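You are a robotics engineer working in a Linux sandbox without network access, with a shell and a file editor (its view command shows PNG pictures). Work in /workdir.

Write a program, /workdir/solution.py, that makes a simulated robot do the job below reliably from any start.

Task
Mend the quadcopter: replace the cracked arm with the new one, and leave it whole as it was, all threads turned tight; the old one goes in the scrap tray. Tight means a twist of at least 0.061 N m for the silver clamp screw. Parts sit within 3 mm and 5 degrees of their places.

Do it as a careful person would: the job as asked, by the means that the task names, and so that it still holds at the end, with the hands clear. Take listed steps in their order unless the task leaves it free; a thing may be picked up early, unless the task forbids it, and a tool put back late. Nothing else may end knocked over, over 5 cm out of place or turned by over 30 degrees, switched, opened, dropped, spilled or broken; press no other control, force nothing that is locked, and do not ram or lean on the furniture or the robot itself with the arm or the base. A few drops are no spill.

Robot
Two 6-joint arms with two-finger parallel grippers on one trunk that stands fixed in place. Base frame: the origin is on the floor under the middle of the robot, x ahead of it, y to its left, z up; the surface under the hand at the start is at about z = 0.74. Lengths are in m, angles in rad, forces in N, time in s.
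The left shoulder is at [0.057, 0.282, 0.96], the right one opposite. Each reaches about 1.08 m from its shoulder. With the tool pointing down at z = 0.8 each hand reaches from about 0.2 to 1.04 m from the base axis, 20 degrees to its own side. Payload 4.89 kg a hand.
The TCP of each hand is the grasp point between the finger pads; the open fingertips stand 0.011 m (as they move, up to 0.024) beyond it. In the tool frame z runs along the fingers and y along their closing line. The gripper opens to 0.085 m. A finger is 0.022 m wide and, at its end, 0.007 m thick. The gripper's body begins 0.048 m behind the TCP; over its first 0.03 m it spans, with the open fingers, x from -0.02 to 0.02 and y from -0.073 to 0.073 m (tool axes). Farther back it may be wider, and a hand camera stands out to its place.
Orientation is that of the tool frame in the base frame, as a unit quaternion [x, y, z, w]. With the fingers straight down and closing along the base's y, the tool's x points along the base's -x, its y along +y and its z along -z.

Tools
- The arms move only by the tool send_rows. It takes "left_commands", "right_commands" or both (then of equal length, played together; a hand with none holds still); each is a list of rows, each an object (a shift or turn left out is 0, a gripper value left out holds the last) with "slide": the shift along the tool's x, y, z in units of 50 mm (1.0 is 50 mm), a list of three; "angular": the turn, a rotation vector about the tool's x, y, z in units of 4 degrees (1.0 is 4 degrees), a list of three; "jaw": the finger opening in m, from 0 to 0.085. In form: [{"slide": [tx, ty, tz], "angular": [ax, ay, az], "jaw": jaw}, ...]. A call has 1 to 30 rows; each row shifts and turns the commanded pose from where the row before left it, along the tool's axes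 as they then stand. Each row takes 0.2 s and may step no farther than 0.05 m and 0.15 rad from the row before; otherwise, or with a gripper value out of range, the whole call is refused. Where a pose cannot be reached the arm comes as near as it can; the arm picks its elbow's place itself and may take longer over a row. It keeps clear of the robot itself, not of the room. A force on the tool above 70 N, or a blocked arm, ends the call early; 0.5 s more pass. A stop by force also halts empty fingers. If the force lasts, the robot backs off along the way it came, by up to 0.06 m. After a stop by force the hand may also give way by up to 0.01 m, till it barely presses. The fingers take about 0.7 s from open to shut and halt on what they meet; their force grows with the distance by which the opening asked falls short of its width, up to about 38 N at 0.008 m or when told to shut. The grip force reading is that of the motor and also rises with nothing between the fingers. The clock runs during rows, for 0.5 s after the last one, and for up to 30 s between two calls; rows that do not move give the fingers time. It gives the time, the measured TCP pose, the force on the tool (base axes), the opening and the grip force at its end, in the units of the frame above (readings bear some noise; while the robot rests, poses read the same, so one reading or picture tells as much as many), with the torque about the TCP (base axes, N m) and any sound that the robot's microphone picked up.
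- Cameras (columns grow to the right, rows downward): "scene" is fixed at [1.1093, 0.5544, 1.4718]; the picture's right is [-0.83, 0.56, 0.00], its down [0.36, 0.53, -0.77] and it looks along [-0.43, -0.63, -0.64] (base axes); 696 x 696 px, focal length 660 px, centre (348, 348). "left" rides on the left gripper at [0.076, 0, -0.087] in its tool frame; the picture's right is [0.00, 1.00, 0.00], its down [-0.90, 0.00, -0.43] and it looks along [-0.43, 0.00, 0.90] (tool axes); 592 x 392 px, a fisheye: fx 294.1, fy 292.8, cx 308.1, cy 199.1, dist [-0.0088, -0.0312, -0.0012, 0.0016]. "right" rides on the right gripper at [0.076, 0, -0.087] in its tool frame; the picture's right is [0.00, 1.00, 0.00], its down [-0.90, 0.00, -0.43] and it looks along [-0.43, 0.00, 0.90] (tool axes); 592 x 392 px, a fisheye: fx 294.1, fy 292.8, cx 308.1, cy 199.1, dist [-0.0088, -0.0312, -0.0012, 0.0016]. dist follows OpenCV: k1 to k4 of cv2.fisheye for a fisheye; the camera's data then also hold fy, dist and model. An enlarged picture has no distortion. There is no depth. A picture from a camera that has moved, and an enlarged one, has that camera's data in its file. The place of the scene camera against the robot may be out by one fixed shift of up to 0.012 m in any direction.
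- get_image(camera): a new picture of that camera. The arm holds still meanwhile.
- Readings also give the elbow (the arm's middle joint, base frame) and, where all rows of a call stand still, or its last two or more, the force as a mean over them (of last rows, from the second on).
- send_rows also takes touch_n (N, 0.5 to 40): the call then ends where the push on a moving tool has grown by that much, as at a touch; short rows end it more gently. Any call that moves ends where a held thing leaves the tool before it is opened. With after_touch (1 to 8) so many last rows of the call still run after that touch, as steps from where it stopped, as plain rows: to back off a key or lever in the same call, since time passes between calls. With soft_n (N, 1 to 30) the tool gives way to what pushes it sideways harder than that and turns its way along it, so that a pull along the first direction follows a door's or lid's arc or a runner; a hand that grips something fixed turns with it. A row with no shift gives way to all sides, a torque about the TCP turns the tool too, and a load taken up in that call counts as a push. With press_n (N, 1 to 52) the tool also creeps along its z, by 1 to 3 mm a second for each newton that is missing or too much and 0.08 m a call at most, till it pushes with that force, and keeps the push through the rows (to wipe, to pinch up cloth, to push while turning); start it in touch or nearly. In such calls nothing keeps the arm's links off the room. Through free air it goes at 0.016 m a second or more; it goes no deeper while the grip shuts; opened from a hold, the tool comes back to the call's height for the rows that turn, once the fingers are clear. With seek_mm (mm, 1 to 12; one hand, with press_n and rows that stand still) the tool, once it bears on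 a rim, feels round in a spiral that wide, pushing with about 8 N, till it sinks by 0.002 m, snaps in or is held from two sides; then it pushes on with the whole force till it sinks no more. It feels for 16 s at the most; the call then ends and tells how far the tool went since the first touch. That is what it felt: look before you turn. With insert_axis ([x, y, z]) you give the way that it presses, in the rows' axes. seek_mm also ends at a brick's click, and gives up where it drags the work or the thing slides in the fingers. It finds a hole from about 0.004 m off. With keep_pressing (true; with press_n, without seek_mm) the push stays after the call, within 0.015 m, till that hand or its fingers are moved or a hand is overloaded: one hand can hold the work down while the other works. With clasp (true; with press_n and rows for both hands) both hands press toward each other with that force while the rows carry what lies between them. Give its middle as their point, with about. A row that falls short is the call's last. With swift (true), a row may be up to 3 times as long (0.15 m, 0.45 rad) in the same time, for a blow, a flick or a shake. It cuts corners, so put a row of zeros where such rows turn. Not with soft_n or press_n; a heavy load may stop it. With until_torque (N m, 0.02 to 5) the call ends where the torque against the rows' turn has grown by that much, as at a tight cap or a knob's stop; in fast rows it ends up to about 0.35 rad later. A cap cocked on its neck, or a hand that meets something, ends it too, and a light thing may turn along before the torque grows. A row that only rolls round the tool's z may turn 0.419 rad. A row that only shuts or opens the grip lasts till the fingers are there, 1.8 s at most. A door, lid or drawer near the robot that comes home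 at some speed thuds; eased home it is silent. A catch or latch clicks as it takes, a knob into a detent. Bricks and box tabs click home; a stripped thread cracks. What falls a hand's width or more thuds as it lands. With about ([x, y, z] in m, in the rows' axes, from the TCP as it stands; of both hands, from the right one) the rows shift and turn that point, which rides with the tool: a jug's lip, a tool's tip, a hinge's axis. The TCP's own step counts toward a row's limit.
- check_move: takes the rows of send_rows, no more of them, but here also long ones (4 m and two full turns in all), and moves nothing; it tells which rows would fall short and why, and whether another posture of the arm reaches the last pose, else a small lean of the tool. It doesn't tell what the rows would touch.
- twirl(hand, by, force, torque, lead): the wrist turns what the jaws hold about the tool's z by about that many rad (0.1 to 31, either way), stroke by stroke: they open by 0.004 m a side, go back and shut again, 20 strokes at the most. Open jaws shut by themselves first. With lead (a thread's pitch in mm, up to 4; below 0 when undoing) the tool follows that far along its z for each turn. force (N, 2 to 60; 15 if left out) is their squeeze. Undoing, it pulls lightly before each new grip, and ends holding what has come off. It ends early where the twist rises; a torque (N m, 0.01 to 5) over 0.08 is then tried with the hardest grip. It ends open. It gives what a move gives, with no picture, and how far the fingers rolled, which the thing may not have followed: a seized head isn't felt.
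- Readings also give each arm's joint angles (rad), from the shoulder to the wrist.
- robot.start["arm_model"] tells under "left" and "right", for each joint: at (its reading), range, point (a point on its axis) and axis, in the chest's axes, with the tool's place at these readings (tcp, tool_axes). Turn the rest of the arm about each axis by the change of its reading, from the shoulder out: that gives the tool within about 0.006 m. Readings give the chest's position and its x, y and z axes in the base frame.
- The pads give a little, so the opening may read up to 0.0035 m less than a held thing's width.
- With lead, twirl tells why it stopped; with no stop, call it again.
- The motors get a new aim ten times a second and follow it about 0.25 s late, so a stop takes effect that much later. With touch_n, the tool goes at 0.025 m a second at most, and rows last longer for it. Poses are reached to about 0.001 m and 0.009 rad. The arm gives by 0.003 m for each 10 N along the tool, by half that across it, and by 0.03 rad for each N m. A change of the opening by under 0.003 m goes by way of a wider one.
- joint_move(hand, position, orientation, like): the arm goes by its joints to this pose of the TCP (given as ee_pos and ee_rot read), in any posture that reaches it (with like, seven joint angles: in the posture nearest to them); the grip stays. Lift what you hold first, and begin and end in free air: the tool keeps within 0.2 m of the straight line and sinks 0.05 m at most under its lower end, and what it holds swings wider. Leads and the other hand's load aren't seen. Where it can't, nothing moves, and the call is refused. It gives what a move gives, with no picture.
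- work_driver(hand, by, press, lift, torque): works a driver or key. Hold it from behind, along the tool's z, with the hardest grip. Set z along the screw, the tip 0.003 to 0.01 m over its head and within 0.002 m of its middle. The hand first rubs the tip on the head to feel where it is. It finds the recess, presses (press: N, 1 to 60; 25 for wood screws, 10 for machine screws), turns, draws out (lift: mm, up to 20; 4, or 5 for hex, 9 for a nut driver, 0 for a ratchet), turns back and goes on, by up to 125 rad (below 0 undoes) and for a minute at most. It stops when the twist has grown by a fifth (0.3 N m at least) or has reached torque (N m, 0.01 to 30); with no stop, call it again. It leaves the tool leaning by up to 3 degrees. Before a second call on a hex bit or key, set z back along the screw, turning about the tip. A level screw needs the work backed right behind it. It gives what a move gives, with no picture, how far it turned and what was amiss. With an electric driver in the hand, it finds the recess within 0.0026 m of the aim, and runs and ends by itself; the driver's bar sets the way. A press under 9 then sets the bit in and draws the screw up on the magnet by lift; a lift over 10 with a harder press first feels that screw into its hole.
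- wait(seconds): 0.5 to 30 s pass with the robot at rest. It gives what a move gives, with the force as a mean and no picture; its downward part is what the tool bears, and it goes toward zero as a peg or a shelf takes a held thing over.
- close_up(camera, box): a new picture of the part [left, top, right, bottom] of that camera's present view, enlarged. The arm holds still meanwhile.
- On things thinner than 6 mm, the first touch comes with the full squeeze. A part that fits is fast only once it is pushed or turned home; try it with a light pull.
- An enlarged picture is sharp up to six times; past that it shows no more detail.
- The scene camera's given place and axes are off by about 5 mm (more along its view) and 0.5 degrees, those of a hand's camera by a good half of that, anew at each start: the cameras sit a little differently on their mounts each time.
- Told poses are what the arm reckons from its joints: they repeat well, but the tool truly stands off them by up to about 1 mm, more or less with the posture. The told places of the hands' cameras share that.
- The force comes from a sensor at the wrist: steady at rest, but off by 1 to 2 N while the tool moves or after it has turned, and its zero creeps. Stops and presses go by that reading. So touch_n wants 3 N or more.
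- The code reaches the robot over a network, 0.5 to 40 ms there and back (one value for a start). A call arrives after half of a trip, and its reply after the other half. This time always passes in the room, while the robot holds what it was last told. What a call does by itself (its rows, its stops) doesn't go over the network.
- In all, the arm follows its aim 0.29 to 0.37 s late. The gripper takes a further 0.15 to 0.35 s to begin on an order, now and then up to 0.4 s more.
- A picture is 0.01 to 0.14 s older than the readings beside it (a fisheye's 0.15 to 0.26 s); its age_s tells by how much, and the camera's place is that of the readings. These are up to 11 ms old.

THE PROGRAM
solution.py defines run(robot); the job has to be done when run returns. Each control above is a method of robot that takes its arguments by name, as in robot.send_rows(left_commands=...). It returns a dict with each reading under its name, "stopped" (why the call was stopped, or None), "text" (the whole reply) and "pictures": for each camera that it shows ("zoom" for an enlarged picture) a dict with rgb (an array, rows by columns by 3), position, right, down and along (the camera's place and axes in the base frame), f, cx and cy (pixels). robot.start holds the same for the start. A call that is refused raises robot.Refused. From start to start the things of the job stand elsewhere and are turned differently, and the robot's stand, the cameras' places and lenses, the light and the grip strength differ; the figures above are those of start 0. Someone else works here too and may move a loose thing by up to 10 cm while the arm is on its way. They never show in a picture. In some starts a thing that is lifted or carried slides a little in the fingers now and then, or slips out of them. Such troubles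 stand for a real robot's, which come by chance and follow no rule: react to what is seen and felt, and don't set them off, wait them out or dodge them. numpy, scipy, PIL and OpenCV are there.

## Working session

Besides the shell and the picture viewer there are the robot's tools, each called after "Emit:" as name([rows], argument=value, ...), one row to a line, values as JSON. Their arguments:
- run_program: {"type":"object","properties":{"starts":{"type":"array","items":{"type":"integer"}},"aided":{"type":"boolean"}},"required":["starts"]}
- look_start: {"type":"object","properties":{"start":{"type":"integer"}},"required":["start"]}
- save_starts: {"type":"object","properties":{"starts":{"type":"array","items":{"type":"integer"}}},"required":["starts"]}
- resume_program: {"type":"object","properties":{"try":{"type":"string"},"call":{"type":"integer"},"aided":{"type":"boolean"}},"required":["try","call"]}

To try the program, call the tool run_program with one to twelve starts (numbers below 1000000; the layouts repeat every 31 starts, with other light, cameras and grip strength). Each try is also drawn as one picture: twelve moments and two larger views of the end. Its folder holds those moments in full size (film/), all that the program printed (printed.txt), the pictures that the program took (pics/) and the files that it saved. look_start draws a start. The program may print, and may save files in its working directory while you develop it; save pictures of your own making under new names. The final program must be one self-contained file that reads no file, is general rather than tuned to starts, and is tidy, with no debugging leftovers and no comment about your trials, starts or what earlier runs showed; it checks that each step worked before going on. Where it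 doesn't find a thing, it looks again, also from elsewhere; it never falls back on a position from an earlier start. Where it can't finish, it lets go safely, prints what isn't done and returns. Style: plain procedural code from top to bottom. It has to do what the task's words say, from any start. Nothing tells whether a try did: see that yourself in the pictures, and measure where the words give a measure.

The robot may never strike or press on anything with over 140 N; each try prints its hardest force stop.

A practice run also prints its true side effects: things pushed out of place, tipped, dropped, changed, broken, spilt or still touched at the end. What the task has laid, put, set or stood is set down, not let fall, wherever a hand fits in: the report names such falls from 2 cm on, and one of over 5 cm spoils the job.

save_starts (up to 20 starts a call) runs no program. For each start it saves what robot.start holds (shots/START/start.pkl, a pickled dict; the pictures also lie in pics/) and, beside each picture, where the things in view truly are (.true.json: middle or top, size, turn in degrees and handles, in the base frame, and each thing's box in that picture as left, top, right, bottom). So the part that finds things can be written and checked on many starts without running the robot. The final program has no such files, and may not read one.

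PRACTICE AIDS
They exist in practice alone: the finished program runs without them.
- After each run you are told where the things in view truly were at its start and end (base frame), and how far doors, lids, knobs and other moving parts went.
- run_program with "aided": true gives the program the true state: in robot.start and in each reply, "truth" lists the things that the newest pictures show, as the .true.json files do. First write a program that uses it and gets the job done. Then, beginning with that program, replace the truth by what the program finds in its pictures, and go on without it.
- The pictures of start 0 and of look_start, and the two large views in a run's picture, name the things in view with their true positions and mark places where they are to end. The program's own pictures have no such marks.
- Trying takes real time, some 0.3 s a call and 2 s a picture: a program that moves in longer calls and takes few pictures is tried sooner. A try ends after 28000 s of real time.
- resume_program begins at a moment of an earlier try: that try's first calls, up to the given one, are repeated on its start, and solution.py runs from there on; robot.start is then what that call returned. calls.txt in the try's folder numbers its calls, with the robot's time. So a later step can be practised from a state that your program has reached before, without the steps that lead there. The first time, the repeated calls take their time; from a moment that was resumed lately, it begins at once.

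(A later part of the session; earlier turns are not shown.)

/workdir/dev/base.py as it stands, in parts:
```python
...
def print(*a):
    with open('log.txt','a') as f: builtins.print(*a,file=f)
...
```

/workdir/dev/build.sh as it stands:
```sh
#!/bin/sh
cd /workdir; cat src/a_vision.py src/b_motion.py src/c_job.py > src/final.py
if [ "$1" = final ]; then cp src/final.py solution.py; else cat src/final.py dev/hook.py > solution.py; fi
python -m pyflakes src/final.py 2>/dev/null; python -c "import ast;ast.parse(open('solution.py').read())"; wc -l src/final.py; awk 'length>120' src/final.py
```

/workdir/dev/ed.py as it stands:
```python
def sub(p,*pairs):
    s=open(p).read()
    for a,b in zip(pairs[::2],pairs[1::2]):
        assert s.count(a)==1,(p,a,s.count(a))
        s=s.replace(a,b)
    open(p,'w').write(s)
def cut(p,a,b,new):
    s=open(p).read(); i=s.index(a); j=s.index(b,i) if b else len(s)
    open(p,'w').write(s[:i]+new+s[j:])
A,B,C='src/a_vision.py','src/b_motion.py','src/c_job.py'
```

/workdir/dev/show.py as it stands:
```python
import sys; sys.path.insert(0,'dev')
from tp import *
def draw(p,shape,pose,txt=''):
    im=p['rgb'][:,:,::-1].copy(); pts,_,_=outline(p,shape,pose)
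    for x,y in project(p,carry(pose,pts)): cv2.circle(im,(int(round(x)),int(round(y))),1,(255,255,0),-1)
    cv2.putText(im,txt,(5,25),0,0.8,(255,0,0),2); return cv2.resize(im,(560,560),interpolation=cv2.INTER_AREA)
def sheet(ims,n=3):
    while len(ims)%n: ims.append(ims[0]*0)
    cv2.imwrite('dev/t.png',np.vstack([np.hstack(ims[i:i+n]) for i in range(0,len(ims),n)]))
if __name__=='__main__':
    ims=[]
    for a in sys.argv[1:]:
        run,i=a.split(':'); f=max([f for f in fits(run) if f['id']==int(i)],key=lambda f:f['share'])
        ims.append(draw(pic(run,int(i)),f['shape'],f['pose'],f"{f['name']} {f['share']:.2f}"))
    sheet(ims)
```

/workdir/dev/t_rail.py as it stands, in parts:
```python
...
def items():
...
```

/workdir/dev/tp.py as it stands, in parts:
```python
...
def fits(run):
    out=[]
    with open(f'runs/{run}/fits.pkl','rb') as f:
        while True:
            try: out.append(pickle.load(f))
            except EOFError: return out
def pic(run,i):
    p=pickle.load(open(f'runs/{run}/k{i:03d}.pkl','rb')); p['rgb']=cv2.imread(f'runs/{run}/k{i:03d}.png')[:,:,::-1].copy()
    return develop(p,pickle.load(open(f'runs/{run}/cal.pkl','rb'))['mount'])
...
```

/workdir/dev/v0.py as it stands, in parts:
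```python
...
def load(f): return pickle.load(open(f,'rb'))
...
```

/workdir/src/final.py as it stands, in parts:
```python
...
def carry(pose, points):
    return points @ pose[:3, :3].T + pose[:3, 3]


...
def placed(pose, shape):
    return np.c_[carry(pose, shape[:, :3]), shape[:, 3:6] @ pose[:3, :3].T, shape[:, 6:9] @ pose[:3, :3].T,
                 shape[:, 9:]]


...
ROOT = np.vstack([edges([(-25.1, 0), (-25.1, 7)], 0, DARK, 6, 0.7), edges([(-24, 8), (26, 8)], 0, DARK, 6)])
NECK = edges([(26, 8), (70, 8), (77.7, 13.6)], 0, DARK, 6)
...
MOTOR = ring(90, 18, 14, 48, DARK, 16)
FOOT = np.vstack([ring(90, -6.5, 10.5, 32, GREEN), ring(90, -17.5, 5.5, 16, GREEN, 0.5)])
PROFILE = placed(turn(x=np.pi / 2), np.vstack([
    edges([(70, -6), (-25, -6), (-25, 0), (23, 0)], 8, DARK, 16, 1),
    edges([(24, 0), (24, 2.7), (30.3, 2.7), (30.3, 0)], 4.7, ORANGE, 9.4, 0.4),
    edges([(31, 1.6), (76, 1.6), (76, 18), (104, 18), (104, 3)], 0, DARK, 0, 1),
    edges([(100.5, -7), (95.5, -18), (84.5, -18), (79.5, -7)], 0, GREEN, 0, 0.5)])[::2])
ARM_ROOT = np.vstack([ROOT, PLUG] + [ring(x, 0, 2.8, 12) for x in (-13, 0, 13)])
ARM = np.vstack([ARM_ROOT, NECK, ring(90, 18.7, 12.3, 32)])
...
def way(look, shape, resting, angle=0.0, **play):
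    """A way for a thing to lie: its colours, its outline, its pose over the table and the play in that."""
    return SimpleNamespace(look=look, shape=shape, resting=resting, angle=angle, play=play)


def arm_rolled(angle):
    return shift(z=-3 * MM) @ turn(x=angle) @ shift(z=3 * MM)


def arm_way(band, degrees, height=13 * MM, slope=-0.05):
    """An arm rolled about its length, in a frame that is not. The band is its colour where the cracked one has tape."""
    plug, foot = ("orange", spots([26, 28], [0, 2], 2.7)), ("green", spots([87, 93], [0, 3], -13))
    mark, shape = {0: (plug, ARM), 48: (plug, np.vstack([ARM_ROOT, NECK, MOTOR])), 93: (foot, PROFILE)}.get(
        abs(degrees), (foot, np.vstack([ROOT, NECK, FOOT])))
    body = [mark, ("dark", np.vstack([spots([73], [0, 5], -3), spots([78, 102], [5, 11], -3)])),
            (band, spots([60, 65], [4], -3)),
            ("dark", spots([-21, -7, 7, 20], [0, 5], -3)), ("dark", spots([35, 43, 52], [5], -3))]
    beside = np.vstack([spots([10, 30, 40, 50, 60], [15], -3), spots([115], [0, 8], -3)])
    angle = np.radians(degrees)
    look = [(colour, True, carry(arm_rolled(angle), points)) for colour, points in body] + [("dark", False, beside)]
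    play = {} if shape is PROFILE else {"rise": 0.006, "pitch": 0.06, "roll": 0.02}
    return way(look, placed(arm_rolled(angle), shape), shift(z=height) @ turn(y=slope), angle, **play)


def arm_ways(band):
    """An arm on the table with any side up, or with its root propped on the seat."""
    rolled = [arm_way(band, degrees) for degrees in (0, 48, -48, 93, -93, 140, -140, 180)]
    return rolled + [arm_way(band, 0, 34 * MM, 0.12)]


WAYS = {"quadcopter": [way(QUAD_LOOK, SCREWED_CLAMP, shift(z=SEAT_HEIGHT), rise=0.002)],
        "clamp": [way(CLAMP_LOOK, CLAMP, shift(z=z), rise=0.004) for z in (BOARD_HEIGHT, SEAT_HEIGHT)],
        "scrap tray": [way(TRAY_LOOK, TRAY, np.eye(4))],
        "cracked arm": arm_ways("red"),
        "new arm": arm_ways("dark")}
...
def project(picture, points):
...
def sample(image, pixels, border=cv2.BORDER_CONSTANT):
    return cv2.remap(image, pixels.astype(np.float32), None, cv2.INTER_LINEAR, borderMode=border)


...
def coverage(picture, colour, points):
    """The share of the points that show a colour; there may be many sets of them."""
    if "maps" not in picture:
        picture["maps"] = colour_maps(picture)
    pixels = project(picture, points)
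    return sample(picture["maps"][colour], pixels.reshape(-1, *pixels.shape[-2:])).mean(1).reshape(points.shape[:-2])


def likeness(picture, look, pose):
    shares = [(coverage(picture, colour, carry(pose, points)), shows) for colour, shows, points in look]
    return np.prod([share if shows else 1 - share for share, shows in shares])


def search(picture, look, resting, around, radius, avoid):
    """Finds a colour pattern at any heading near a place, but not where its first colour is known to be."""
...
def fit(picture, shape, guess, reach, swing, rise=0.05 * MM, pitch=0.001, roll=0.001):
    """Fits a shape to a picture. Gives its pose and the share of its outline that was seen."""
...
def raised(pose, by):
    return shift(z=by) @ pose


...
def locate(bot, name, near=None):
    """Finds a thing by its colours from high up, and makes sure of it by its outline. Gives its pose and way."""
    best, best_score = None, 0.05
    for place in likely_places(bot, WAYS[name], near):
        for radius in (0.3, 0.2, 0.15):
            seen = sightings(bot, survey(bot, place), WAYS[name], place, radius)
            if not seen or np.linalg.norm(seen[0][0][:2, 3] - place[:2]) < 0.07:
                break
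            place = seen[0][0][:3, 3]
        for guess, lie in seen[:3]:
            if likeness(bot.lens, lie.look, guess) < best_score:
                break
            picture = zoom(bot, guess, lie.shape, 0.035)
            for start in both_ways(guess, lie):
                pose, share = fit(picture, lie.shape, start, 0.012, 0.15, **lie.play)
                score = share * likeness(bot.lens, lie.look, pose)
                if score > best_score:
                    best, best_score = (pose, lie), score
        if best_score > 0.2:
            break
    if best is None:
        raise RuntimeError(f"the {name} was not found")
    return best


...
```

View /workdir/dev/t.png

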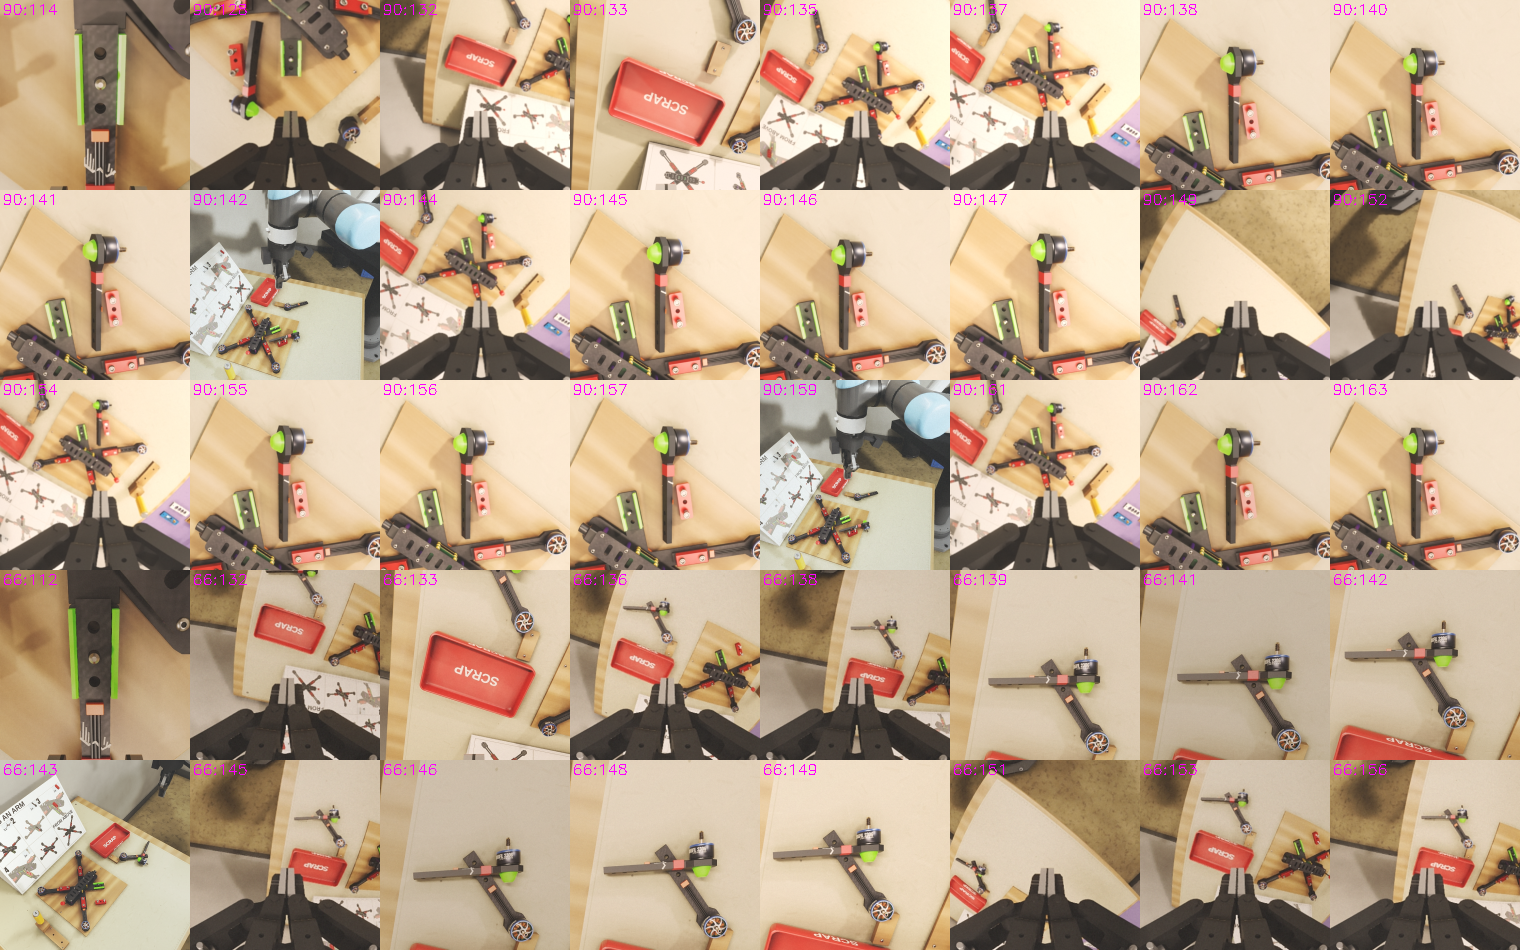

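```bash
cd /workdir; python - <<'E'
import glob,re,collections
c=collections.Counter()
for f in glob.glob('runs/0*/log.txt'):
    s=set()
    for l in open(f):
        if 'survey/snap' in l:
            for n,z,t in re.findall(r'(new|cra)\[\S+ \S+ (\d+)\]/\S+?/(\d+)',l):
                if int(t)>12: s.add((n,int(t)//3*3))
    c.update(t for n,t in s)
print(sorted(c.items()))
E
cat > dev/g5.py <<'E'
import sys; sys.path.insert(0,'dev')
from show import *
ims=[]
for run,i,z,sg in (('030_start90',110,111,1),('030_start90',116,117,1),('030_start66',110,111,-1),('030_start66',116,117,-1)):
    p=pic(run,i); q=pic(run,z); c=carry(p['pose'],np.array([0,0,0.43]))
    for deg in (93,110):
        lie=arm_way('red',93*sg)
        if deg!=93:
            l2=arm_way('red',deg*sg); lie=way(l2.look,placed(arm_rolled(l2.angle),PROFILE),l2.resting,l2.angle)
        T=search(p,lie.look,raised(lie.resting,.74),c,0.15,{})
        P,s=fit(q,lie.shape,T,0.012,0.15)
        print(run,deg,round(s,2),round(likeness(p,lie.look,T),2),round(likeness(p,lie.look,P),2),[(c_,round(float(coverage(p,c_,carry(P,pts))),2)) for c_,s_,pts in lie.look])
        if i==110: ims.append(draw(q,lie.shape,P,f'{deg} {s:.2f}'))
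    print('   light',np.percentile(p['smooth'],80,axis=(0,1)).round(),[sample(p['smooth'],project(p,carry(P,pts))[None])[0].mean(0).round().astype(int).tolist() for c_,s_,pts in lie.look])
sheet(ims,2)
E
python dev/g5.py
```

```text
[(12, 3), (15, 3), (18, 2), (21, 1), (30, 1), (36, 1), (45, 3), (48, 9), (51, 3), (66, 1), (69, 2), (72, 1), (90, 123), (93, 10), (96, 3), (99, 1), (105, 2), (108, 4), (111, 6), (141, 2), (156, 1), (162, 2), (171, 1), (174, 1), (180, 1)]Traceback (most recent call last):
  File "/workdir/dev/g5.py", line 11, in <module>
    P,s=fit(q,lie.shape,T,0.012,0.15)
        ~~~^^^^^^^^^^^^^^^^^^^^^^^^^^
  File "/workdir/src/final.py", line 329, in fit
    pose = scan(picture, shape, guess, reach, swing)
  File "/workdir/src/final.py", line 285, in scan
    turned = pose @ shift(*middle) @ turn(z=yaw) @ shift(*-middle)
             ~~~~~^~~~~~~~~~~~~~~~
ValueError: matmul: Input operand 0 does not have enough dimensions (has 0, gufunc core with signature (n?,k),(k,m?)->(n?,m?) requires 1)
```

View /workdir/dev/t.png

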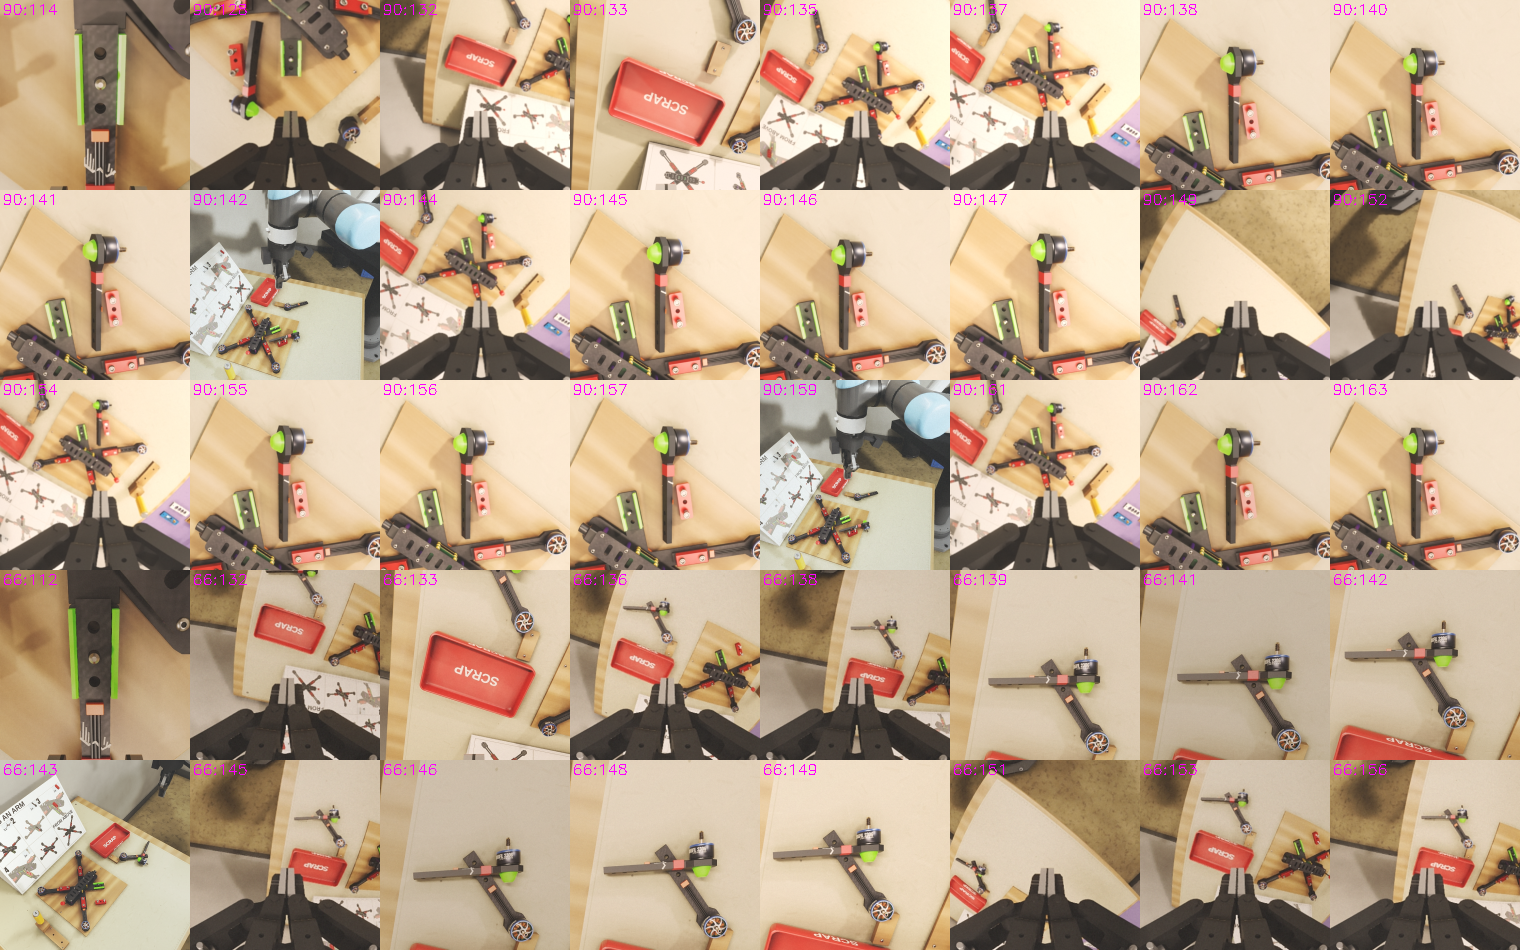

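```bash
cd /workdir; sed -i 's/c,0.15,{})/c,0.3,{})/' dev/g5.py; rm -f dev/t.png; python dev/g5.py
```

```text
030_start90 93 0.28 0.76 0.07 [('green', 1.0), ('dark', 0.39), ('red', 1.0), ('dark', 0.46), ('dark', 0.4), ('dark', 0.0)]
030_start90 110 0.44 0.63 0.41 [('green', 1.0), ('dark', 0.65), ('red', 1.0), ('dark', 0.96), ('dark', 0.65), ('dark', 0.0)]
   light [255. 244. 221.] [[189, 241, 70], [92, 92, 59], [218, 97, 82], [88, 75, 65], [106, 83, 72], [231, 182, 140]]
030_start90 93 0.3 0.77 0.11 [('green', 1.0), ('dark', 0.41), ('red', 1.0), ('dark', 0.56), ('dark', 0.47), ('dark', 0.0)]
030_start90 110 0.34 0.62 0.43 [('green', 1.0), ('dark', 0.63), ('red', 1.0), ('dark', 0.99), ('dark', 0.7), ('dark', 0.0)]
   light [248. 229. 207.] [[174, 225, 57], [85, 88, 54], [207, 87, 74], [86, 73, 64], [100, 77, 67], [220, 173, 134]]
030_start66 93 0.31 0.16 0.11 [('green', 0.99), ('dark', 0.81), ('red', 1.0), ('dark', 0.46), ('dark', 0.38), ('dark', 0.2)]
030_start66 110 0.51 0.17 0.09 [('green', 0.99), ('dark', 0.66), ('red', 1.0), ('dark', 0.48), ('dark', 0.37), ('dark', 0.2)]
   light [206. 188. 162.] [[171, 202, 73], [90, 80, 59], [222, 142, 128], [140, 123, 107], [157, 138, 122], [185, 167, 143]]
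030_start66 93 0.33 0.17 0.14 [('green', 1.0), ('dark', 0.76), ('red', 1.0), ('dark', 0.5), ('dark', 0.45), ('dark', 0.21)]
030_start66 110 0.49 0.17 0.1 [('green', 0.98), ('dark', 0.67), ('red', 1.0), ('dark', 0.52), ('dark', 0.37), ('dark', 0.21)]
   light [208. 189. 162.] [[174, 207, 75], [98, 85, 66], [225, 145, 131], [139, 121, 106], [155, 135, 120], [186, 168, 144]]
```

View /workdir/dev/t.png

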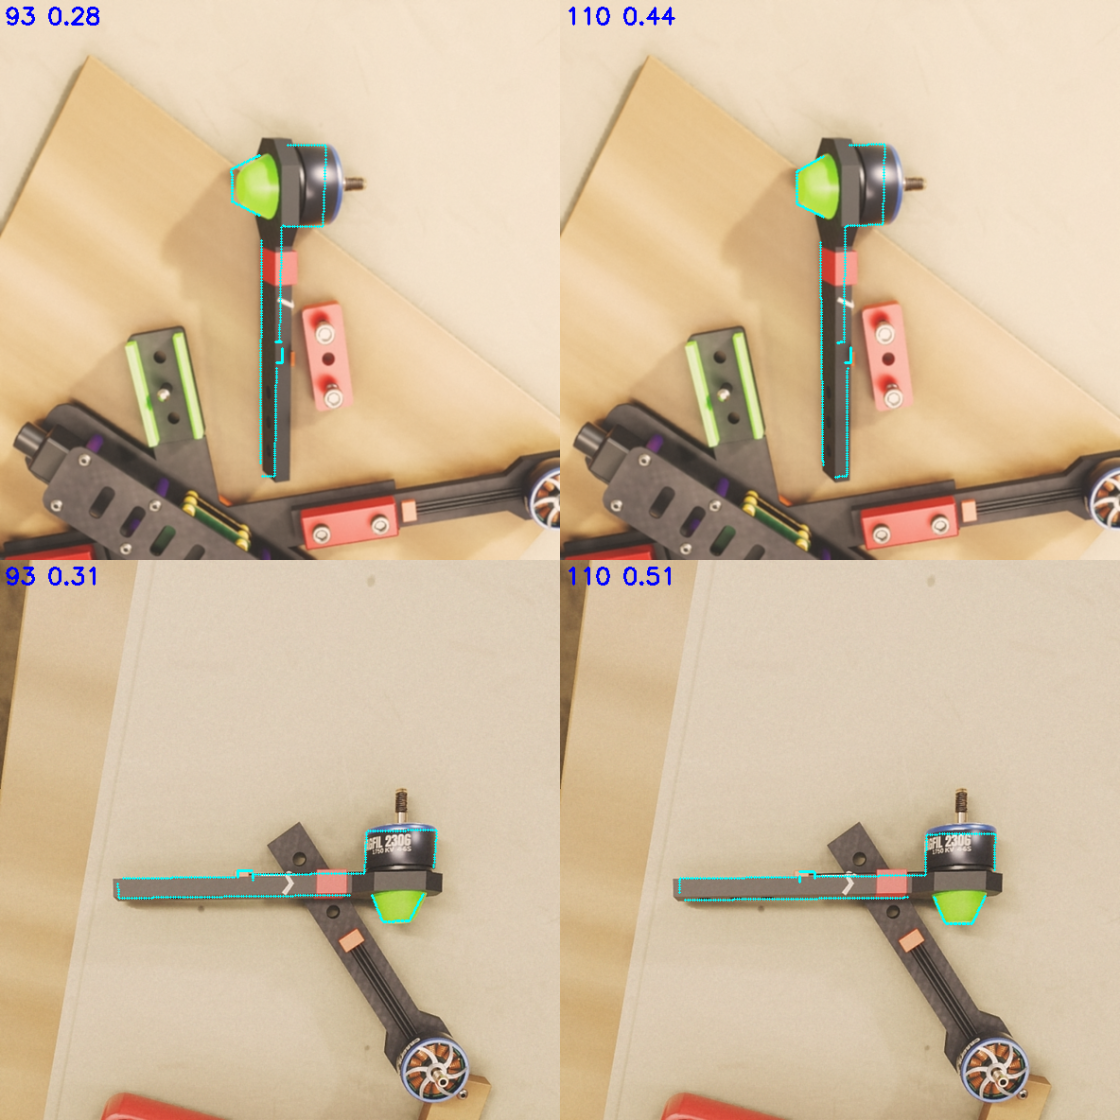

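```bash
cd /workdir; cat > dev/g6.py <<'E'
import sys; sys.path.insert(0,'dev')
from tp import *
from multiprocessing import Pool
def one(run):
    out=[]; L=open(f'runs/{run}/log.txt').read().split('\n')
    sv=[int(l.split()[0]) for l in L if 'survey/snap PIC' in l]; cache={}
    def P(i):
        if i not in cache: cache[i]=pic(run,i)
        return cache[i]
    F=[f for f in fits(run) if f['name'].startswith('ARM') and 'locate' in (f['where'] or '')][:120]
    for f in F:
        thing='new arm' if 'fit_new' in f['where'] else 'cracked arm'
        deg=int(f['name'][3:] or 0); lie=next(w for w in WAYS[thing] if abs(np.degrees(w.angle)-deg)<1)
        i=max(s for s in sv if s<f['id']); p,q=P(i),P(f['id'])
        t=next((t for t in (p['truth'] or [])+(q['truth'] or []) if 'centre' in t and t['name']==thing),None)
        ok=t is not None and np.linalg.norm(carry(f['pose'],np.array([.041,0,0]))[:2]-t['centre'][:2])<0.02
        dy=abs((np.degrees(np.arctan2(f['pose'][1,0],f['pose'][0,0]))-t['yaw']+180)%360-180) if t else 0
        kind='false' if t is None or np.linalg.norm(f['pose'][:2,3]-t['centre'][:2])>0.15 else 'flip' if not ok or dy>20 else 'good' if abs(abs(deg)-t['tilt'])<25 else 'way'
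        out.append((run,i,f['id'],thing,deg,kind,f['share'],float(likeness(p,lie.look,f['pose'])),float(likeness(q,lie.look,f['pose'])),t and t['tilt']))
        for k in list(cache):
            if k<i: del cache[k]
    return out
if __name__=='__main__':
    runs=[r[5:] for r in sorted(glob.glob('runs/0*')) if r[5:8] in('020','022','023','024','025','030')]
    with Pool(2) as P: res=sum(P.map(one,runs,1),[])
    pickle.dump(res,open('dev/g6.pkl','wb'))
E
time python dev/g6.py; cat > dev/g7.py <<'E'
import pickle,numpy as np,collections
res=pickle.load(open('dev/g6.pkl','rb')); G=collections.defaultdict(list)
for r in res: G[r[:2]].append(r)
for name,sc in (('lens',lambda r:r[6]*r[7]),('zoom',lambda r:r[6]*r[8]),('max',lambda r:r[6]*max(r[7],r[8])),('max,s2',lambda r:r[6]**2*max(r[7],r[8]))):
    good=[max(sc(r) for r in g if r[5]=='good') for g in G.values() if any(r[5]=='good' for r in g)]
    top=collections.Counter(max(g,key=sc)[5] for g in G.values() if any(r[5]=='good' for r in g))
    print(name,len(good),'good pct',np.percentile(good,[0,3,10,25,50]).round(2),dict(top),{k:np.sort([sc(r) for r in res if r[5]==k])[-3:].round(2).tolist() for k in('false','flip','way')})
E
python dev/g7.py
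```

```text
lens 241 good pct [0.01 0.03 0.05 0.25 0.42] {'good': 213, 'way': 27, 'flip': 1} {'false': [0.04, 0.05, 0.06], 'flip': [0.46, 0.47, 0.48], 'way': [0.52, 0.52, 0.55]}
zoom 241 good pct [0.   0.02 0.13 0.21 0.37] {'good': 219, 'way': 20, 'flip': 2} {'false': [0.04, 0.04, 0.05], 'flip': [0.41, 0.47, 0.49], 'way': [0.45, 0.46, 0.48]}
max 241 good pct [0.11 0.14 0.16 0.27 0.44] {'good': 227, 'way': 14} {'false': [0.04, 0.05, 0.06], 'flip': [0.47, 0.47, 0.49], 'way': [0.52, 0.52, 0.55]}
max,s2 241 good pct [0.03 0.05 0.06 0.11 0.26] {'good': 228, 'way': 13} {'false': [0.01, 0.01, 0.02], 'flip': [0.32, 0.32, 0.34], 'way': [0.31, 0.31, 0.35]}
real	0m13.221s
user	0m15.055s
sys	0m2.229s
```

```bash
cd /workdir; python - <<'E'
import sys; sys.path.insert(0,'dev')
from ed import *
sub(B,'score = share * likeness(bot.lens, lie.look, pose)','score = share * max(likeness(view, lie.look, pose) for view in (bot.lens, picture))')
sub(A,'''    mark, shape = {0: (plug, ARM), 48: (plug, np.vstack([ARM_ROOT, NECK, MOTOR])), 93: (foot, PROFILE)}.get(
        abs(degrees), (foot, np.vstack([ROOT, NECK, FOOT])))
''','''    mark = plug if abs(degrees) < 90 else foot
    shapes = {0: ARM, 48: np.vstack([ARM_ROOT, NECK, MOTOR]), 93: PROFILE, 110: PROFILE}
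    shape = shapes.get(abs(degrees), np.vstack([ROOT, NECK, FOOT]))
''','(0, 48, -48, 93, -93, 140,','(0, 48, -48, 93, -93, 110, -110, 140,')
import pickle,collections
res=pickle.load(open('dev/g6.pkl','rb')); G=collections.defaultdict(list)
for r in res: G[r[:2]].append(r)
sc=lambda r:r[6]*max(r[7],r[8])
for g in G.values():
    b=max(g,key=sc)
    if b[5]!='good' and sc(b)>0.1: print(b[:6],b[9],round(sc(b),2),[round(sc(r),2) for r in g if r[5]=='good'])
E
dev/build.sh
cat > dev/g8.py <<'E'
import sys; sys.path.insert(0,'dev')
from tp import *
from multiprocessing import Pool
# side-lying arms: which of 93 / 110 wins, with and without play
def one(run):
    out=[]; seen=set()
    L=open(f'runs/{run}/log.txt').read().split('\n'); sv=[int(l.split()[0]) for l in L if 'survey/snap PIC' in l]
    for f in fits(run):
        if f['name'] in('ARM93','ARM-93') and 'locate' in f['where'] and f['share']>0.2:
            thing='new arm' if 'fit_new' in f['where'] else 'cracked arm'
            q=pic(run,f['id']); t=next((t for t in q['truth'] or [] if 'centre' in t and t['name']==thing),None)
            if t is None or not 80<t['tilt']<125 or (thing,round(t['yaw']/5)) in seen: continue
            if np.linalg.norm(carry(f['pose'],np.array([.041,0,0]))[:2]-t['centre'][:2])>0.02: continue
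            seen.add((thing,round(t['yaw']/5))); p=pic(run,max(s for s in sv if s<f['id'])); sg=-1 if '-' in f['name'] else 1; row=[]
            for play in ({},{'rise':0.003},{'rise':0.006,'pitch':0.06,'roll':0.02}):
                for deg in (93,110):
                    lie=next(w for w in WAYS[thing] if abs(np.degrees(w.angle)-deg*sg)<1)
                    T=search(p,lie.look,raised(lie.resting,.74),carry(f['pose'],np.array([.09,0,0])),0.05,{})
                    if T is None: row.append(0); continue
                    P,s=fit(q,lie.shape,T,0.012,0.15,**play); row.append(round(float(s*max(likeness(v,lie.look,P) for v in(p,q))),2))
            out.append((run,f['id'],t['tilt'],round(t['centre'][2]*1e3),row))
    return out
if __name__=='__main__':
    runs=[r[5:] for r in sorted(glob.glob('runs/0*')) if r[5:8] in('019','020','022','023','024','025','030')]
    with Pool(2) as P: res=sum(P.map(one,runs,1),[])
    for r in sorted(res,key=lambda r:r[2]): print(*r)
E
python dev/g8.py
```

```text
('020_start53', 138, 140, 'new arm', 48, 'way') 92 0.39 [np.float64(0.3)]
('020_start55', 131, 133, 'new arm', 48, 'way') 92 0.46 [np.float64(0.41)]
('020_start57', 197, 199, 'new arm', 48, 'way') 92 0.16 [np.float64(0.16)]
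('020_start57', 211, 214, 'new arm', 48, 'way') 92 0.16 [np.float64(0.12)]
('020_start57', 217, 218, 'new arm', 48, 'way') 92 0.18 [np.float64(0.14)]
('020_start57', 230, 231, 'new arm', 48, 'way') 92 0.18 [np.float64(0.15)]
('020_start57', 237, 238, 'new arm', 48, 'way') 92 0.18 [np.float64(0.14)]
('020_start60', 208, 210, 'new arm', 48, 'way') 92 0.31 [np.float64(0.28)]
('023_start66', 110, 112, 'new arm', -48, 'way') 6 0.31 []
('023_start66', 116, 117, 'new arm', -48, 'way') 6 0.28 []
('023_start66', 125, 126, 'new arm', 48, 'way') 6 0.22 []
('023_start66', 130, 131, 'new arm', -48, 'way') 6 0.24 []
('023_start66', 151, 152, 'new arm', -48, 'way') 6 0.32 []
('023_start72', 115, 117, 'cracked arm', 48, 'way') 6 0.21 []
('024_start76', 169, 171, 'cracked arm', -140, 'way') 109 0.2 [np.float64(0.16)]
('024_start83', 221, 223, 'new arm', -48, 'way') 92 0.43 [np.float64(0.41)]
('025_start19', 205, 208, 'new arm', 48, 'way') 92 0.37 [np.float64(0.32)]
('030_start90', 110, 113, 'cracked arm', 140, 'way') 112 0.11 [np.float64(0.11)]
('030_start90', 125, 127, 'cracked arm', 48, 'way') 112 0.14 [np.float64(0.14)]
('030_start90', 203, 205, 'cracked arm', 48, 'way') 112 0.15 [np.float64(0.15)]
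1201 src/final.py
020_start54 168 90 754 [0.35, 0.3, 0.42, 0.3, 0.55, 0.37]
024_start74 102 90 754 [0.55, 0.38, 0.58, 0.4, 0.56, 0.46]
024_start75 110 90 754 [0.51, 0.26, 0.55, 0.25, 0.58, 0.25]
024_start75 164 90 754 [0.6, 0.37, 0.64, 0.38, 0.72, 0.43]
024_start76 262 90 754 [0.46, 0.21, 0.5, 0.21, 0.64, 0.27]
024_start78 175 90 754 [0.61, 0.35, 0.69, 0.35, 0.73, 0.43]
024_start79 105 90 754 [0.41, 0.4, 0.46, 0.42, 0.47, 0.42]
024_start81 133 90 754 [0.23, 0.17, 0.28, 0.17, 0.28, 0.2]
024_start82 123 90 754 [0.25, 0.13, 0.25, 0.13, 0.25, 0.2]
024_start84 125 90 754 [0.45, 0.16, 0.49, 0.15, 0.52, 0.21]
030_start72 162 90 754 [0.21, 0.14, 0.29, 0.14, 0.29, 0.16]
030_start85 167 90 754 [0.58, 0.29, 0.66, 0.39, 0.72, 0.4]
030_start88 102 90 754 [0.57, 0.22, 0.59, 0.21, 0.63, 0.32]
030_start89 181 90 754 [0.53, 0.39, 0.63, 0.36, 0.76, 0.39]
020_start58 364 91 756 [0.48, 0.52, 0.5, 0.54, 0.75, 0.54]
020_start58 385 91 757 [0.3, 0.44, 0.46, 0.45, 0.7, 0.5]
019_start33 147 92 752 [0.28, 0.15, 0.33, 0.17, 0.4, 0.08]
019_start33 232 92 752 [0.43, 0.28, 0.51, 0.28, 0.51, 0.41]
019_start38 111 92 752 [0.3, 0.31, 0.33, 0.31, 0.36, 0.31]
019_start38 135 92 752 [0.38, 0.31, 0.49, 0.29, 0.54, 0.41]
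019_start47 133 92 752 [0.36, 0.31, 0.35, 0.3, 0.42, 0.26]
019_start47 156 92 752 [0.51, 0.3, 0.62, 0.3, 0.73, 0.43]
019_start48 107 92 752 [0.28, 0.2, 0.29, 0.22, 0.36, 0.23]
019_start48 129 92 752 [0.24, 0.21, 0.28, 0.22, 0.33, 0.25]
019_start49 106 92 752 [0.46, 0.45, 0.46, 0.52, 0.64, 0.57]
019_start49 131 92 752 [0.47, 0.44, 0.58, 0.47, 0.64, 0.5]
019_start51 108 92 752 [0.43, 0.48, 0.37, 0.46, 0.59, 0.49]
019_start51 133 92 752 [0.52, 0.27, 0.7, 0.34, 0.76, 0.39]
020_start52 110 92 752 [0.36, 0.4, 0.37, 0.41, 0.51, 0.54]
020_start52 141 92 752 [0.67, 0.64, 0.67, 0.65, 0.68, 0.69]
020_start52 165 92 752 [0.52, 0.35, 0.63, 0.34, 0.79, 0.47]
020_start53 139 92 752 [0.3, 0.32, 0.31, 0.33, 0.43, 0.41]
020_start53 161 92 752 [0.38, 0.37, 0.43, 0.36, 0.53, 0.37]
020_start53 186 92 752 [0.48, 0.17, 0.57, 0.17, 0.59, 0.27]
020_start54 191 92 752 [0.39, 0.41, 0.56, 0.42, 0.69, 0.46]
020_start55 132 92 752 [0.41, 0.28, 0.42, 0.27, 0.55, 0.29]
020_start55 152 92 752 [0.4, 0.46, 0.43, 0.45, 0.6, 0.46]
020_start55 176 92 752 [0.55, 0.39, 0.56, 0.39, 0.54, 0.53]
020_start56 131 92 752 [0.33, 0.34, 0.36, 0.33, 0.45, 0.34]
020_start56 163 92 752 [0.38, 0.38, 0.39, 0.38, 0.66, 0.45]
020_start57 135 92 752 [0.26, 0.3, 0.31, 0.31, 0.32, 0.35]
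020_start57 166 92 752 [0.33, 0.35, 0.34, 0.35, 0.35, 0.37]
020_start57 193 92 752 [0.16, 0.15, 0.15, 0.16, 0.19, 0.17]
020_start58 103 92 760 [0.33, 0.24, 0.33, 0.24, 0.44, 0.27]
020_start58 137 92 752 [0.52, 0.3, 0.62, 0.3, 0.67, 0.39]
020_start58 409 92 752 [0.5, 0.32, 0.69, 0.32, 0.72, 0.39]
020_start59 101 92 759 [0.33, 0.26, 0.34, 0.28, 0.45, 0.28]
020_start60 112 92 752 [0.2, 0.22, 0.2, 0.22, 0.23, 0.19]
020_start60 209 92 752 [0.27, 0.3, 0.3, 0.3, 0.27, 0.29]
020_start60 234 92 752 [0.22, 0.21, 0.24, 0.22, 0.31, 0.19]
020_start61 107 92 752 [0.4, 0.38, 0.39, 0.36, 0.41, 0.39]
020_start61 138 92 752 [0.45, 0.54, 0.47, 0.58, 0.48, 0.62]
020_start61 161 92 752 [0.49, 0.36, 0.54, 0.36, 0.76, 0.41]
020_start62 104 92 760 [0.3, 0.38, 0.31, 0.37, 0.45, 0.41]
023_start71 105 92 752 [0.5, 0.41, 0.5, 0.41, 0.61, 0.52]
023_start71 172 92 758 [0.4, 0.53, 0.4, 0.54, 0.56, 0.54]
023_start71 221 92 752 [0.17, 0.14, 0.36, 0.14, 0.38, 0.15]
024_start73 160 92 759 [0.38, 0.39, 0.37, 0.39, 0.6, 0.45]
024_start73 186 92 752 [0.51, 0.4, 0.5, 0.44, 0.62, 0.47]
024_start75 188 92 752 [0.53, 0.39, 0.62, 0.37, 0.65, 0.43]
024_start76 287 92 752 [0.51, 0.43, 0.6, 0.44, 0.74, 0.49]
024_start77 158 92 752 [0.42, 0.41, 0.45, 0.42, 0.71, 0.53]
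024_start77 182 92 752 [0.52, 0.43, 0.6, 0.44, 0.73, 0.44]
024_start78 199 92 752 [0.45, 0.44, 0.54, 0.44, 0.74, 0.49]
024_start79 156 92 752 [0.25, 0.22, 0.37, 0.26, 0.38, 0.29]
024_start79 180 92 752 [0.27, 0.23, 0.27, 0.27, 0.38, 0.29]
024_start81 158 92 752 [0.35, 0.2, 0.4, 0.2, 0.44, 0.23]
024_start83 98 92 760 [0.31, 0.21, 0.33, 0.21, 0.49, 0.22]
024_start83 156 92 752 [0.48, 0.47, 0.46, 0.49, 0.56, 0.53]
024_start83 181 92 752 [0.45, 0.33, 0.6, 0.34, 0.66, 0.46]
024_start83 222 92 752 [0.39, 0.47, 0.47, 0.47, 0.54, 0.5]
024_start84 204 92 752 [0.56, 0.37, 0.61, 0.44, 0.63, 0.55]
025_start19 206 92 752 [0.31, 0.4, 0.39, 0.43, 0.58, 0.47]
025_start19 231 92 752 [0.48, 0.35, 0.49, 0.35, 0.74, 0.43]
030_start72 101 92 752 [0.55, 0.29, 0.59, 0.3, 0.59, 0.32]
030_start72 185 92 752 [0.39, 0.29, 0.5, 0.28, 0.65, 0.3]
030_start85 113 92 752 [0.57, 0.47, 0.59, 0.52, 0.62, 0.51]
030_start85 192 92 752 [0.43, 0.39, 0.59, 0.41, 0.71, 0.46]
030_start86 106 92 752 [0.18, 0.14, 0.18, 0.14, 0.3, 0.16]
030_start88 161 92 752 [0.38, 0.41, 0.44, 0.41, 0.56, 0.45]
030_start88 186 92 752 [0.4, 0.33, 0.59, 0.35, 0.72, 0.42]
030_start89 108 92 752 [0.25, 0.21, 0.3, 0.28, 0.35, 0.29]
030_start89 205 92 752 [0.49, 0.4, 0.6, 0.43, 0.68, 0.45]
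030_start91 107 92 752 [0.31, 0.25, 0.31, 0.24, 0.39, 0.31]
030_start91 163 92 752 [0.42, 0.31, 0.47, 0.3, 0.66, 0.37]
030_start92 107 92 751 [0.44, 0.44, 0.45, 0.44, 0.48, 0.46]
030_start92 182 92 752 [0.32, 0.19, 0.31, 0.19, 0.43, 0.2]
030_start92 207 92 752 [0.43, 0.25, 0.48, 0.27, 0.5, 0.33]
030_start93 106 92 752 [0.51, 0.52, 0.54, 0.52, 0.6, 0.61]
030_start93 161 92 752 [0.52, 0.46, 0.55, 0.45, 0.64, 0.48]
030_start93 186 92 752 [0.5, 0.31, 0.62, 0.3, 0.64, 0.36]
030_start94 106 92 752 [0.27, 0.22, 0.27, 0.23, 0.29, 0.25]
030_start66 111 107 754 [0.13, 0.15, 0.13, 0.21, 0.23, 0.21]
024_start73 104 108 759 [0.29, 0.3, 0.29, 0.32, 0.32, 0.36]
024_start80 102 108 759 [0.23, 0.35, 0.24, 0.35, 0.24, 0.49]
024_start76 157 109 759 [0.21, 0.24, 0.2, 0.24, 0.22, 0.32]
030_start90 111 112 754 [0.13, 0.25, 0.13, 0.26, 0.21, 0.31]
```

```bash
cd /workdir; grep -A3 "look_at_arm/zoom\|pick_arm/measure" runs/030_start90/log.txt | grep -v "^--" | sed 's/TRUTH.*//; s/ERR.*//' | cut -c1-130 | head -60; grep -n "pick_arm" runs/030_start90/log.txt | grep -v "look_at\|None" | cut -c1-150 | head
```

```text
160 pick_arm/look_at_arm/zoom PIC left 
   fit ARM48 share 0.30 moved [0.2 0.9 2.5] [0.5 0.9 -2.1] at [883.4 134.3 754.7] 
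   fit ARM48 share 0.25 moved [6.2 -7.6 -2.1] [-0.3 -2.0 -0.2] at [837.0 144.6 748.4] 
   => pick_arm None 
215 pick_arm/look_at_arm/zoom PIC left 
   fit ARM48 share 0.28 moved [0.0 0.9 2.5] [0.6 0.6 -2.1] at [883.5 134.3 754.4] 
   fit ARM48 share 0.25 moved [-8.3 -7.6 1.1] [0.2 0.3 -0.2] at [822.6 147.2 750.8] 
   => pick_arm None 
270 pick_arm/look_at_arm/zoom PIC left 
   fit ARM140 share 0.36 moved [-0.3 -0.6 -0.8] [0.2 -0.5 -0.2] at [882.9 136.2 754.6] 
   fit ARM140 share 0.12 moved [-1.7 1.2 -0.5] [-0.0 0.2 1.5] at [701.9 157.3 764.0] 
271 scrap_cracked_arm/pick_arm t 606.7 p [831.7 145.6 847.0] F [17.9 -10.4 5.0] Tz 0.03 w 27.9 g 0.1 j6 2.998  
273 pick_arm/measure/zoom PIC left 
   fit ARM140 share 0.42 moved [1.2 0.1 1.4] [0.1 -0.7 0.0] at [881.7 136.3 756.1] 
274 scrap_cracked_arm/pick_arm/arrive t 610.6 p [829.7 146.6 809.9] F [0.7 -0.1 0.8] Tz 0.01 w 27.9 g 0.2 j6 2.998  
275 scrap_cracked_arm/pick_arm/arrive t 611.9 p [829.4 145.8 809.7] F [0.5 -0.2 0.3] Tz 0.01 w 27.9 g 0.0 j6 2.997  
282 pick_arm/measure/zoom PIC left 
   fit ARM140 share 0.34 moved [0.3 0.1 1.9] [0.2 1.5 -0.1] at [881.6 136.3 758.0] 
283 scrap_cracked_arm/pick_arm/arrive t 624.8 p [848.0 142.3 809.8] F [0.9 -0.6 1.7] Tz 0.01 w 27.9 g 0.2 j6 2.998  
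284 scrap_cracked_arm/pick_arm/arrive t 626.1 p [848.3 143.4 809.9] F [0.3 0.2 1.3] Tz 0.0 w 27.9 g 0.3 j6 2.997  
291 pick_arm/measure/zoom PIC left 
   fit ARM140 share 0.57 moved [0.9 3.7 4.1] [-0.2 -3.4 2.2] at [880.2 132.7 762.1] 
292 scrap_cracked_arm/pick_arm/arrive t 638.7 p [797.5 156.3 806.9] F [-0.1 -0.3 -0.4] Tz 0.01 w 42.0 g 0.0 j6 1.593  
293 scrap_cracked_arm/pick_arm/arrive t 639.9 p [797.3 155.5 807.2] F [0.1 -0.2 -0.5] Tz 0.0 w 42.0 g 0.0 j6 1.597  
300 pick_arm/measure/zoom PIC left 
   fit ARM140 share 0.30 moved [0.3 6.6 -0.1] [-0.0 0.0 -2.5] at [878.9 126.2 762.0] 
301 scrap_cracked_arm/pick_arm/arrive t 657.4 p [894.0 122.9 811.0] F [19.1 -9.0 5.5] Tz 0.02 w 27.9 g 0.0 j6 2.998  
302 scrap_cracked_arm/pick_arm/arrive t 658.6 p [893.5 124.2 811.1] F [18.4 -10.2 5.5] Tz 0.02 w 27.9 g 0.1 j6 3.0  
361 pick_arm/look_at_arm/zoom PIC left 
   fit ARM48 share 0.34 moved [0.1 -0.9 3.5] [0.0 3.5 0.5] at [882.1 136.6 758.9] 
   fit ARM48 share 0.27 moved [-7.2 -8.8 0.2] [0.0 -2.0 0.4] at [822.1 146.2 751.8] 
362 scrap_cracked_arm/pick_arm t 790.2 p [821.5 146.6 840.4] F [-19.1 9.6 -6.2] Tz -0.21 w 27.9 g 0.2 j6 -2.995  
364 pick_arm/measure/zoom PIC left 
   fit ARM48 share 0.33 moved [-0.0 0.0 -0.3] [0.2 -0.9 0.3] at [882.1 136.6 758.6] 
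365 scrap_cracked_arm/pick_arm/arrive t 794.1 p [826.3 145.7 802.8] F [0.2 0.6 0.3] Tz 0.0 w 27.9 g 0.1 j6 -3.002  
366 scrap_cracked_arm/pick_arm/arrive t 795.4 p [827.3 145.9 802.8] F [0.7 0.6 0.6] Tz -0.01 w 27.9 g 0.0 j6 -2.993  
373 pick_arm/measure/zoom PIC left 
   fit ARM48 share 0.34 moved [0.7 -0.3 -1.2] [-0.1 -0.5 -0.0] at [881.6 137.0 757.3] 
374 scrap_cracked_arm/pick_arm/arrive t 807.9 p [841.0 144.6 803.5] F [0.2 -0.1 0.1] Tz 0.02 w 27.9 g 0.0 j6 -3.004  
375 scrap_cracked_arm/pick_arm/arrive t 809.2 p [842.1 143.9 803.4] F [0.1 -0.3 0.2] Tz 0.02 w 27.9 g 0.1 j6 -3.002  
382 pick_arm/measure/zoom PIC left 
   fit ARM48 share 0.24 moved [-0.0 5.6 0.7] [-0.4 3.5 -3.8] at [880.6 131.4 758.0] 
383 scrap_cracked_arm/pick_arm/arrive t 822.9 p [787.9 165.3 803.3] F [-0.2 0.6 1.0] Tz -0.01 w 42.0 g 0.1 j6 1.504  
384 scrap_cracked_arm/pick_arm/arrive t 824.1 p [787.0 165.9 803.4] F [0.0 0.3 0.4] Tz -0.02 w 42.0 g 0.1 j6 1.506  
391 pick_arm/measure/zoom PIC left 
   fit ARM48 share 0.27 moved [-0.3 4.4 2.8] [-0.4 1.0 1.4] at [879.5 127.1 760.8] 
392 scrap_cracked_arm/pick_arm/arrive t 837.3 p [880.3 125.5 811.3] F [0.5 0.2 0.4] Tz 0.0 w 27.9 g 0.0 j6 3.0  
393 scrap_cracked_arm/pick_arm/arrive t 838.6 p [879.8 127.0 811.2] F [0.6 0.1 0.4] Tz -0.01 w 27.9 g 0.0 j6 2.998  
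452 pick_arm/look_at_arm/zoom PIC left 
   fit ARM48 share 0.50 moved [-7.5 -0.6 -10.0] [1.7 -0.3 -0.3] at [886.4 134.8 738.6] 
   fit ARM48 share 0.25 moved [-5.8 -7.6 -3.1] [0.3 0.2 -0.1] at [820.2 147.4 745.6] 
   => pick_arm None 
507 pick_arm/look_at_arm/zoom PIC left 
   fit ARM140 share 0.35 moved [0.9 -0.7 2.6] [-0.0 -0.9 -0.1] at [882.3 135.9 756.5] 
   fit ARM140 share 0.12 moved [-3.4 2.4 0.4] [0.1 0.1 0.6] at [701.0 158.7 763.2] 
508 scrap_cracked_arm/pick_arm t 1086.6 p [832.0 145.5 849.3] F [0.7 -0.2 0.0] Tz 0.0 w 27.9 g 0.0 j6 2.998  
510 pick_arm/measure/zoom PIC left 
   fit ARM140 share 0.40 moved [1.2 0.2 0.2] [0.1 -0.3 0.1] at [881.1 135.9 756.8] 
511 scrap_cracked_arm/pick_arm/arrive t 1090.6 p [828.5 145.8 810.9] F [-0.5 0.3 -0.3] Tz 0.01 w 27.9 g 0.1 j6 3.005  
512 scrap_cracked_arm/pick_arm/lower t 1094.0 p [826.5 146.2 781.1] F [-0.3 0.1 1.1] Tz 0.0 w 27.9 g 0.0 j6 2.997 {'touch_n': 3} [
609:271 scrap_cracked_arm/pick_arm t 606.7 p [831.7 145.6 847.0] F [17.9 -10.4 5.0] Tz 0.03 w 27.9 g 0.1 j6 2.998  
610:272 scrap_cracked_arm/pick_arm t 609.1 p [829.9 146.5 811.6] F [0.6 -0.2 0.8] Tz 0.02 w 27.9 g 0.1 j6 3.0 {'touch_n': 8} 
611:273 pick_arm/measure/zoom PIC left TRUTH new[703 2 761]/-1/6 red[860 161 751]/179/0 sil[873 160 759]/22/0 sil[847 160 759]/46/0 cra[844 152 754]/1
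613:274 scrap_cracked_arm/pick_arm/arrive t 610.6 p [829.7 146.6 809.9] F [0.7 -0.1 0.8] Tz 0.01 w 27.9 g 0.2 j6 2.998  
614:275 scrap_cracked_arm/pick_arm/arrive t 611.9 p [829.4 145.8 809.7] F [0.5 -0.2 0.3] Tz 0.01 w 27.9 g 0.0 j6 2.997  
615:276 scrap_cracked_arm/pick_arm/arrive t 613.1 p [829.4 146.5 810.7] F [0.5 0.4 0.9] Tz 0.01 w 27.9 g 0.0 j6 2.998  
616:277 scrap_cracked_arm/pick_arm/lower t 616.5 p [826.9 146.8 781.0] F [-0.5 -0.7 0.4] Tz 0.01 w 27.9 g 0.0 j6 2.998 {'touch_n': 3} ['stopped in row
617:278 scrap_cracked_arm/pick_arm/rise t 617.8 p [827.0 146.8 781.1] F [-0.4 -0.5 -0.3] Tz 0.01 w 27.9 g 0.1 j6 2.998  
618:279 scrap_cracked_arm/pick_arm t 619.6 p [832.5 146.0 849.5] F [-0.5 -0.4 -0.9] Tz -0.02 w 27.9 g 0.1 j6 2.997  
619:280 scrap_cracked_arm/pick_arm t 620.9 p [852.7 142.5 847.0] F [-0.3 -0.5 -1.6] Tz 0.0 w 27.9 g 0.0 j6 3.007  
```

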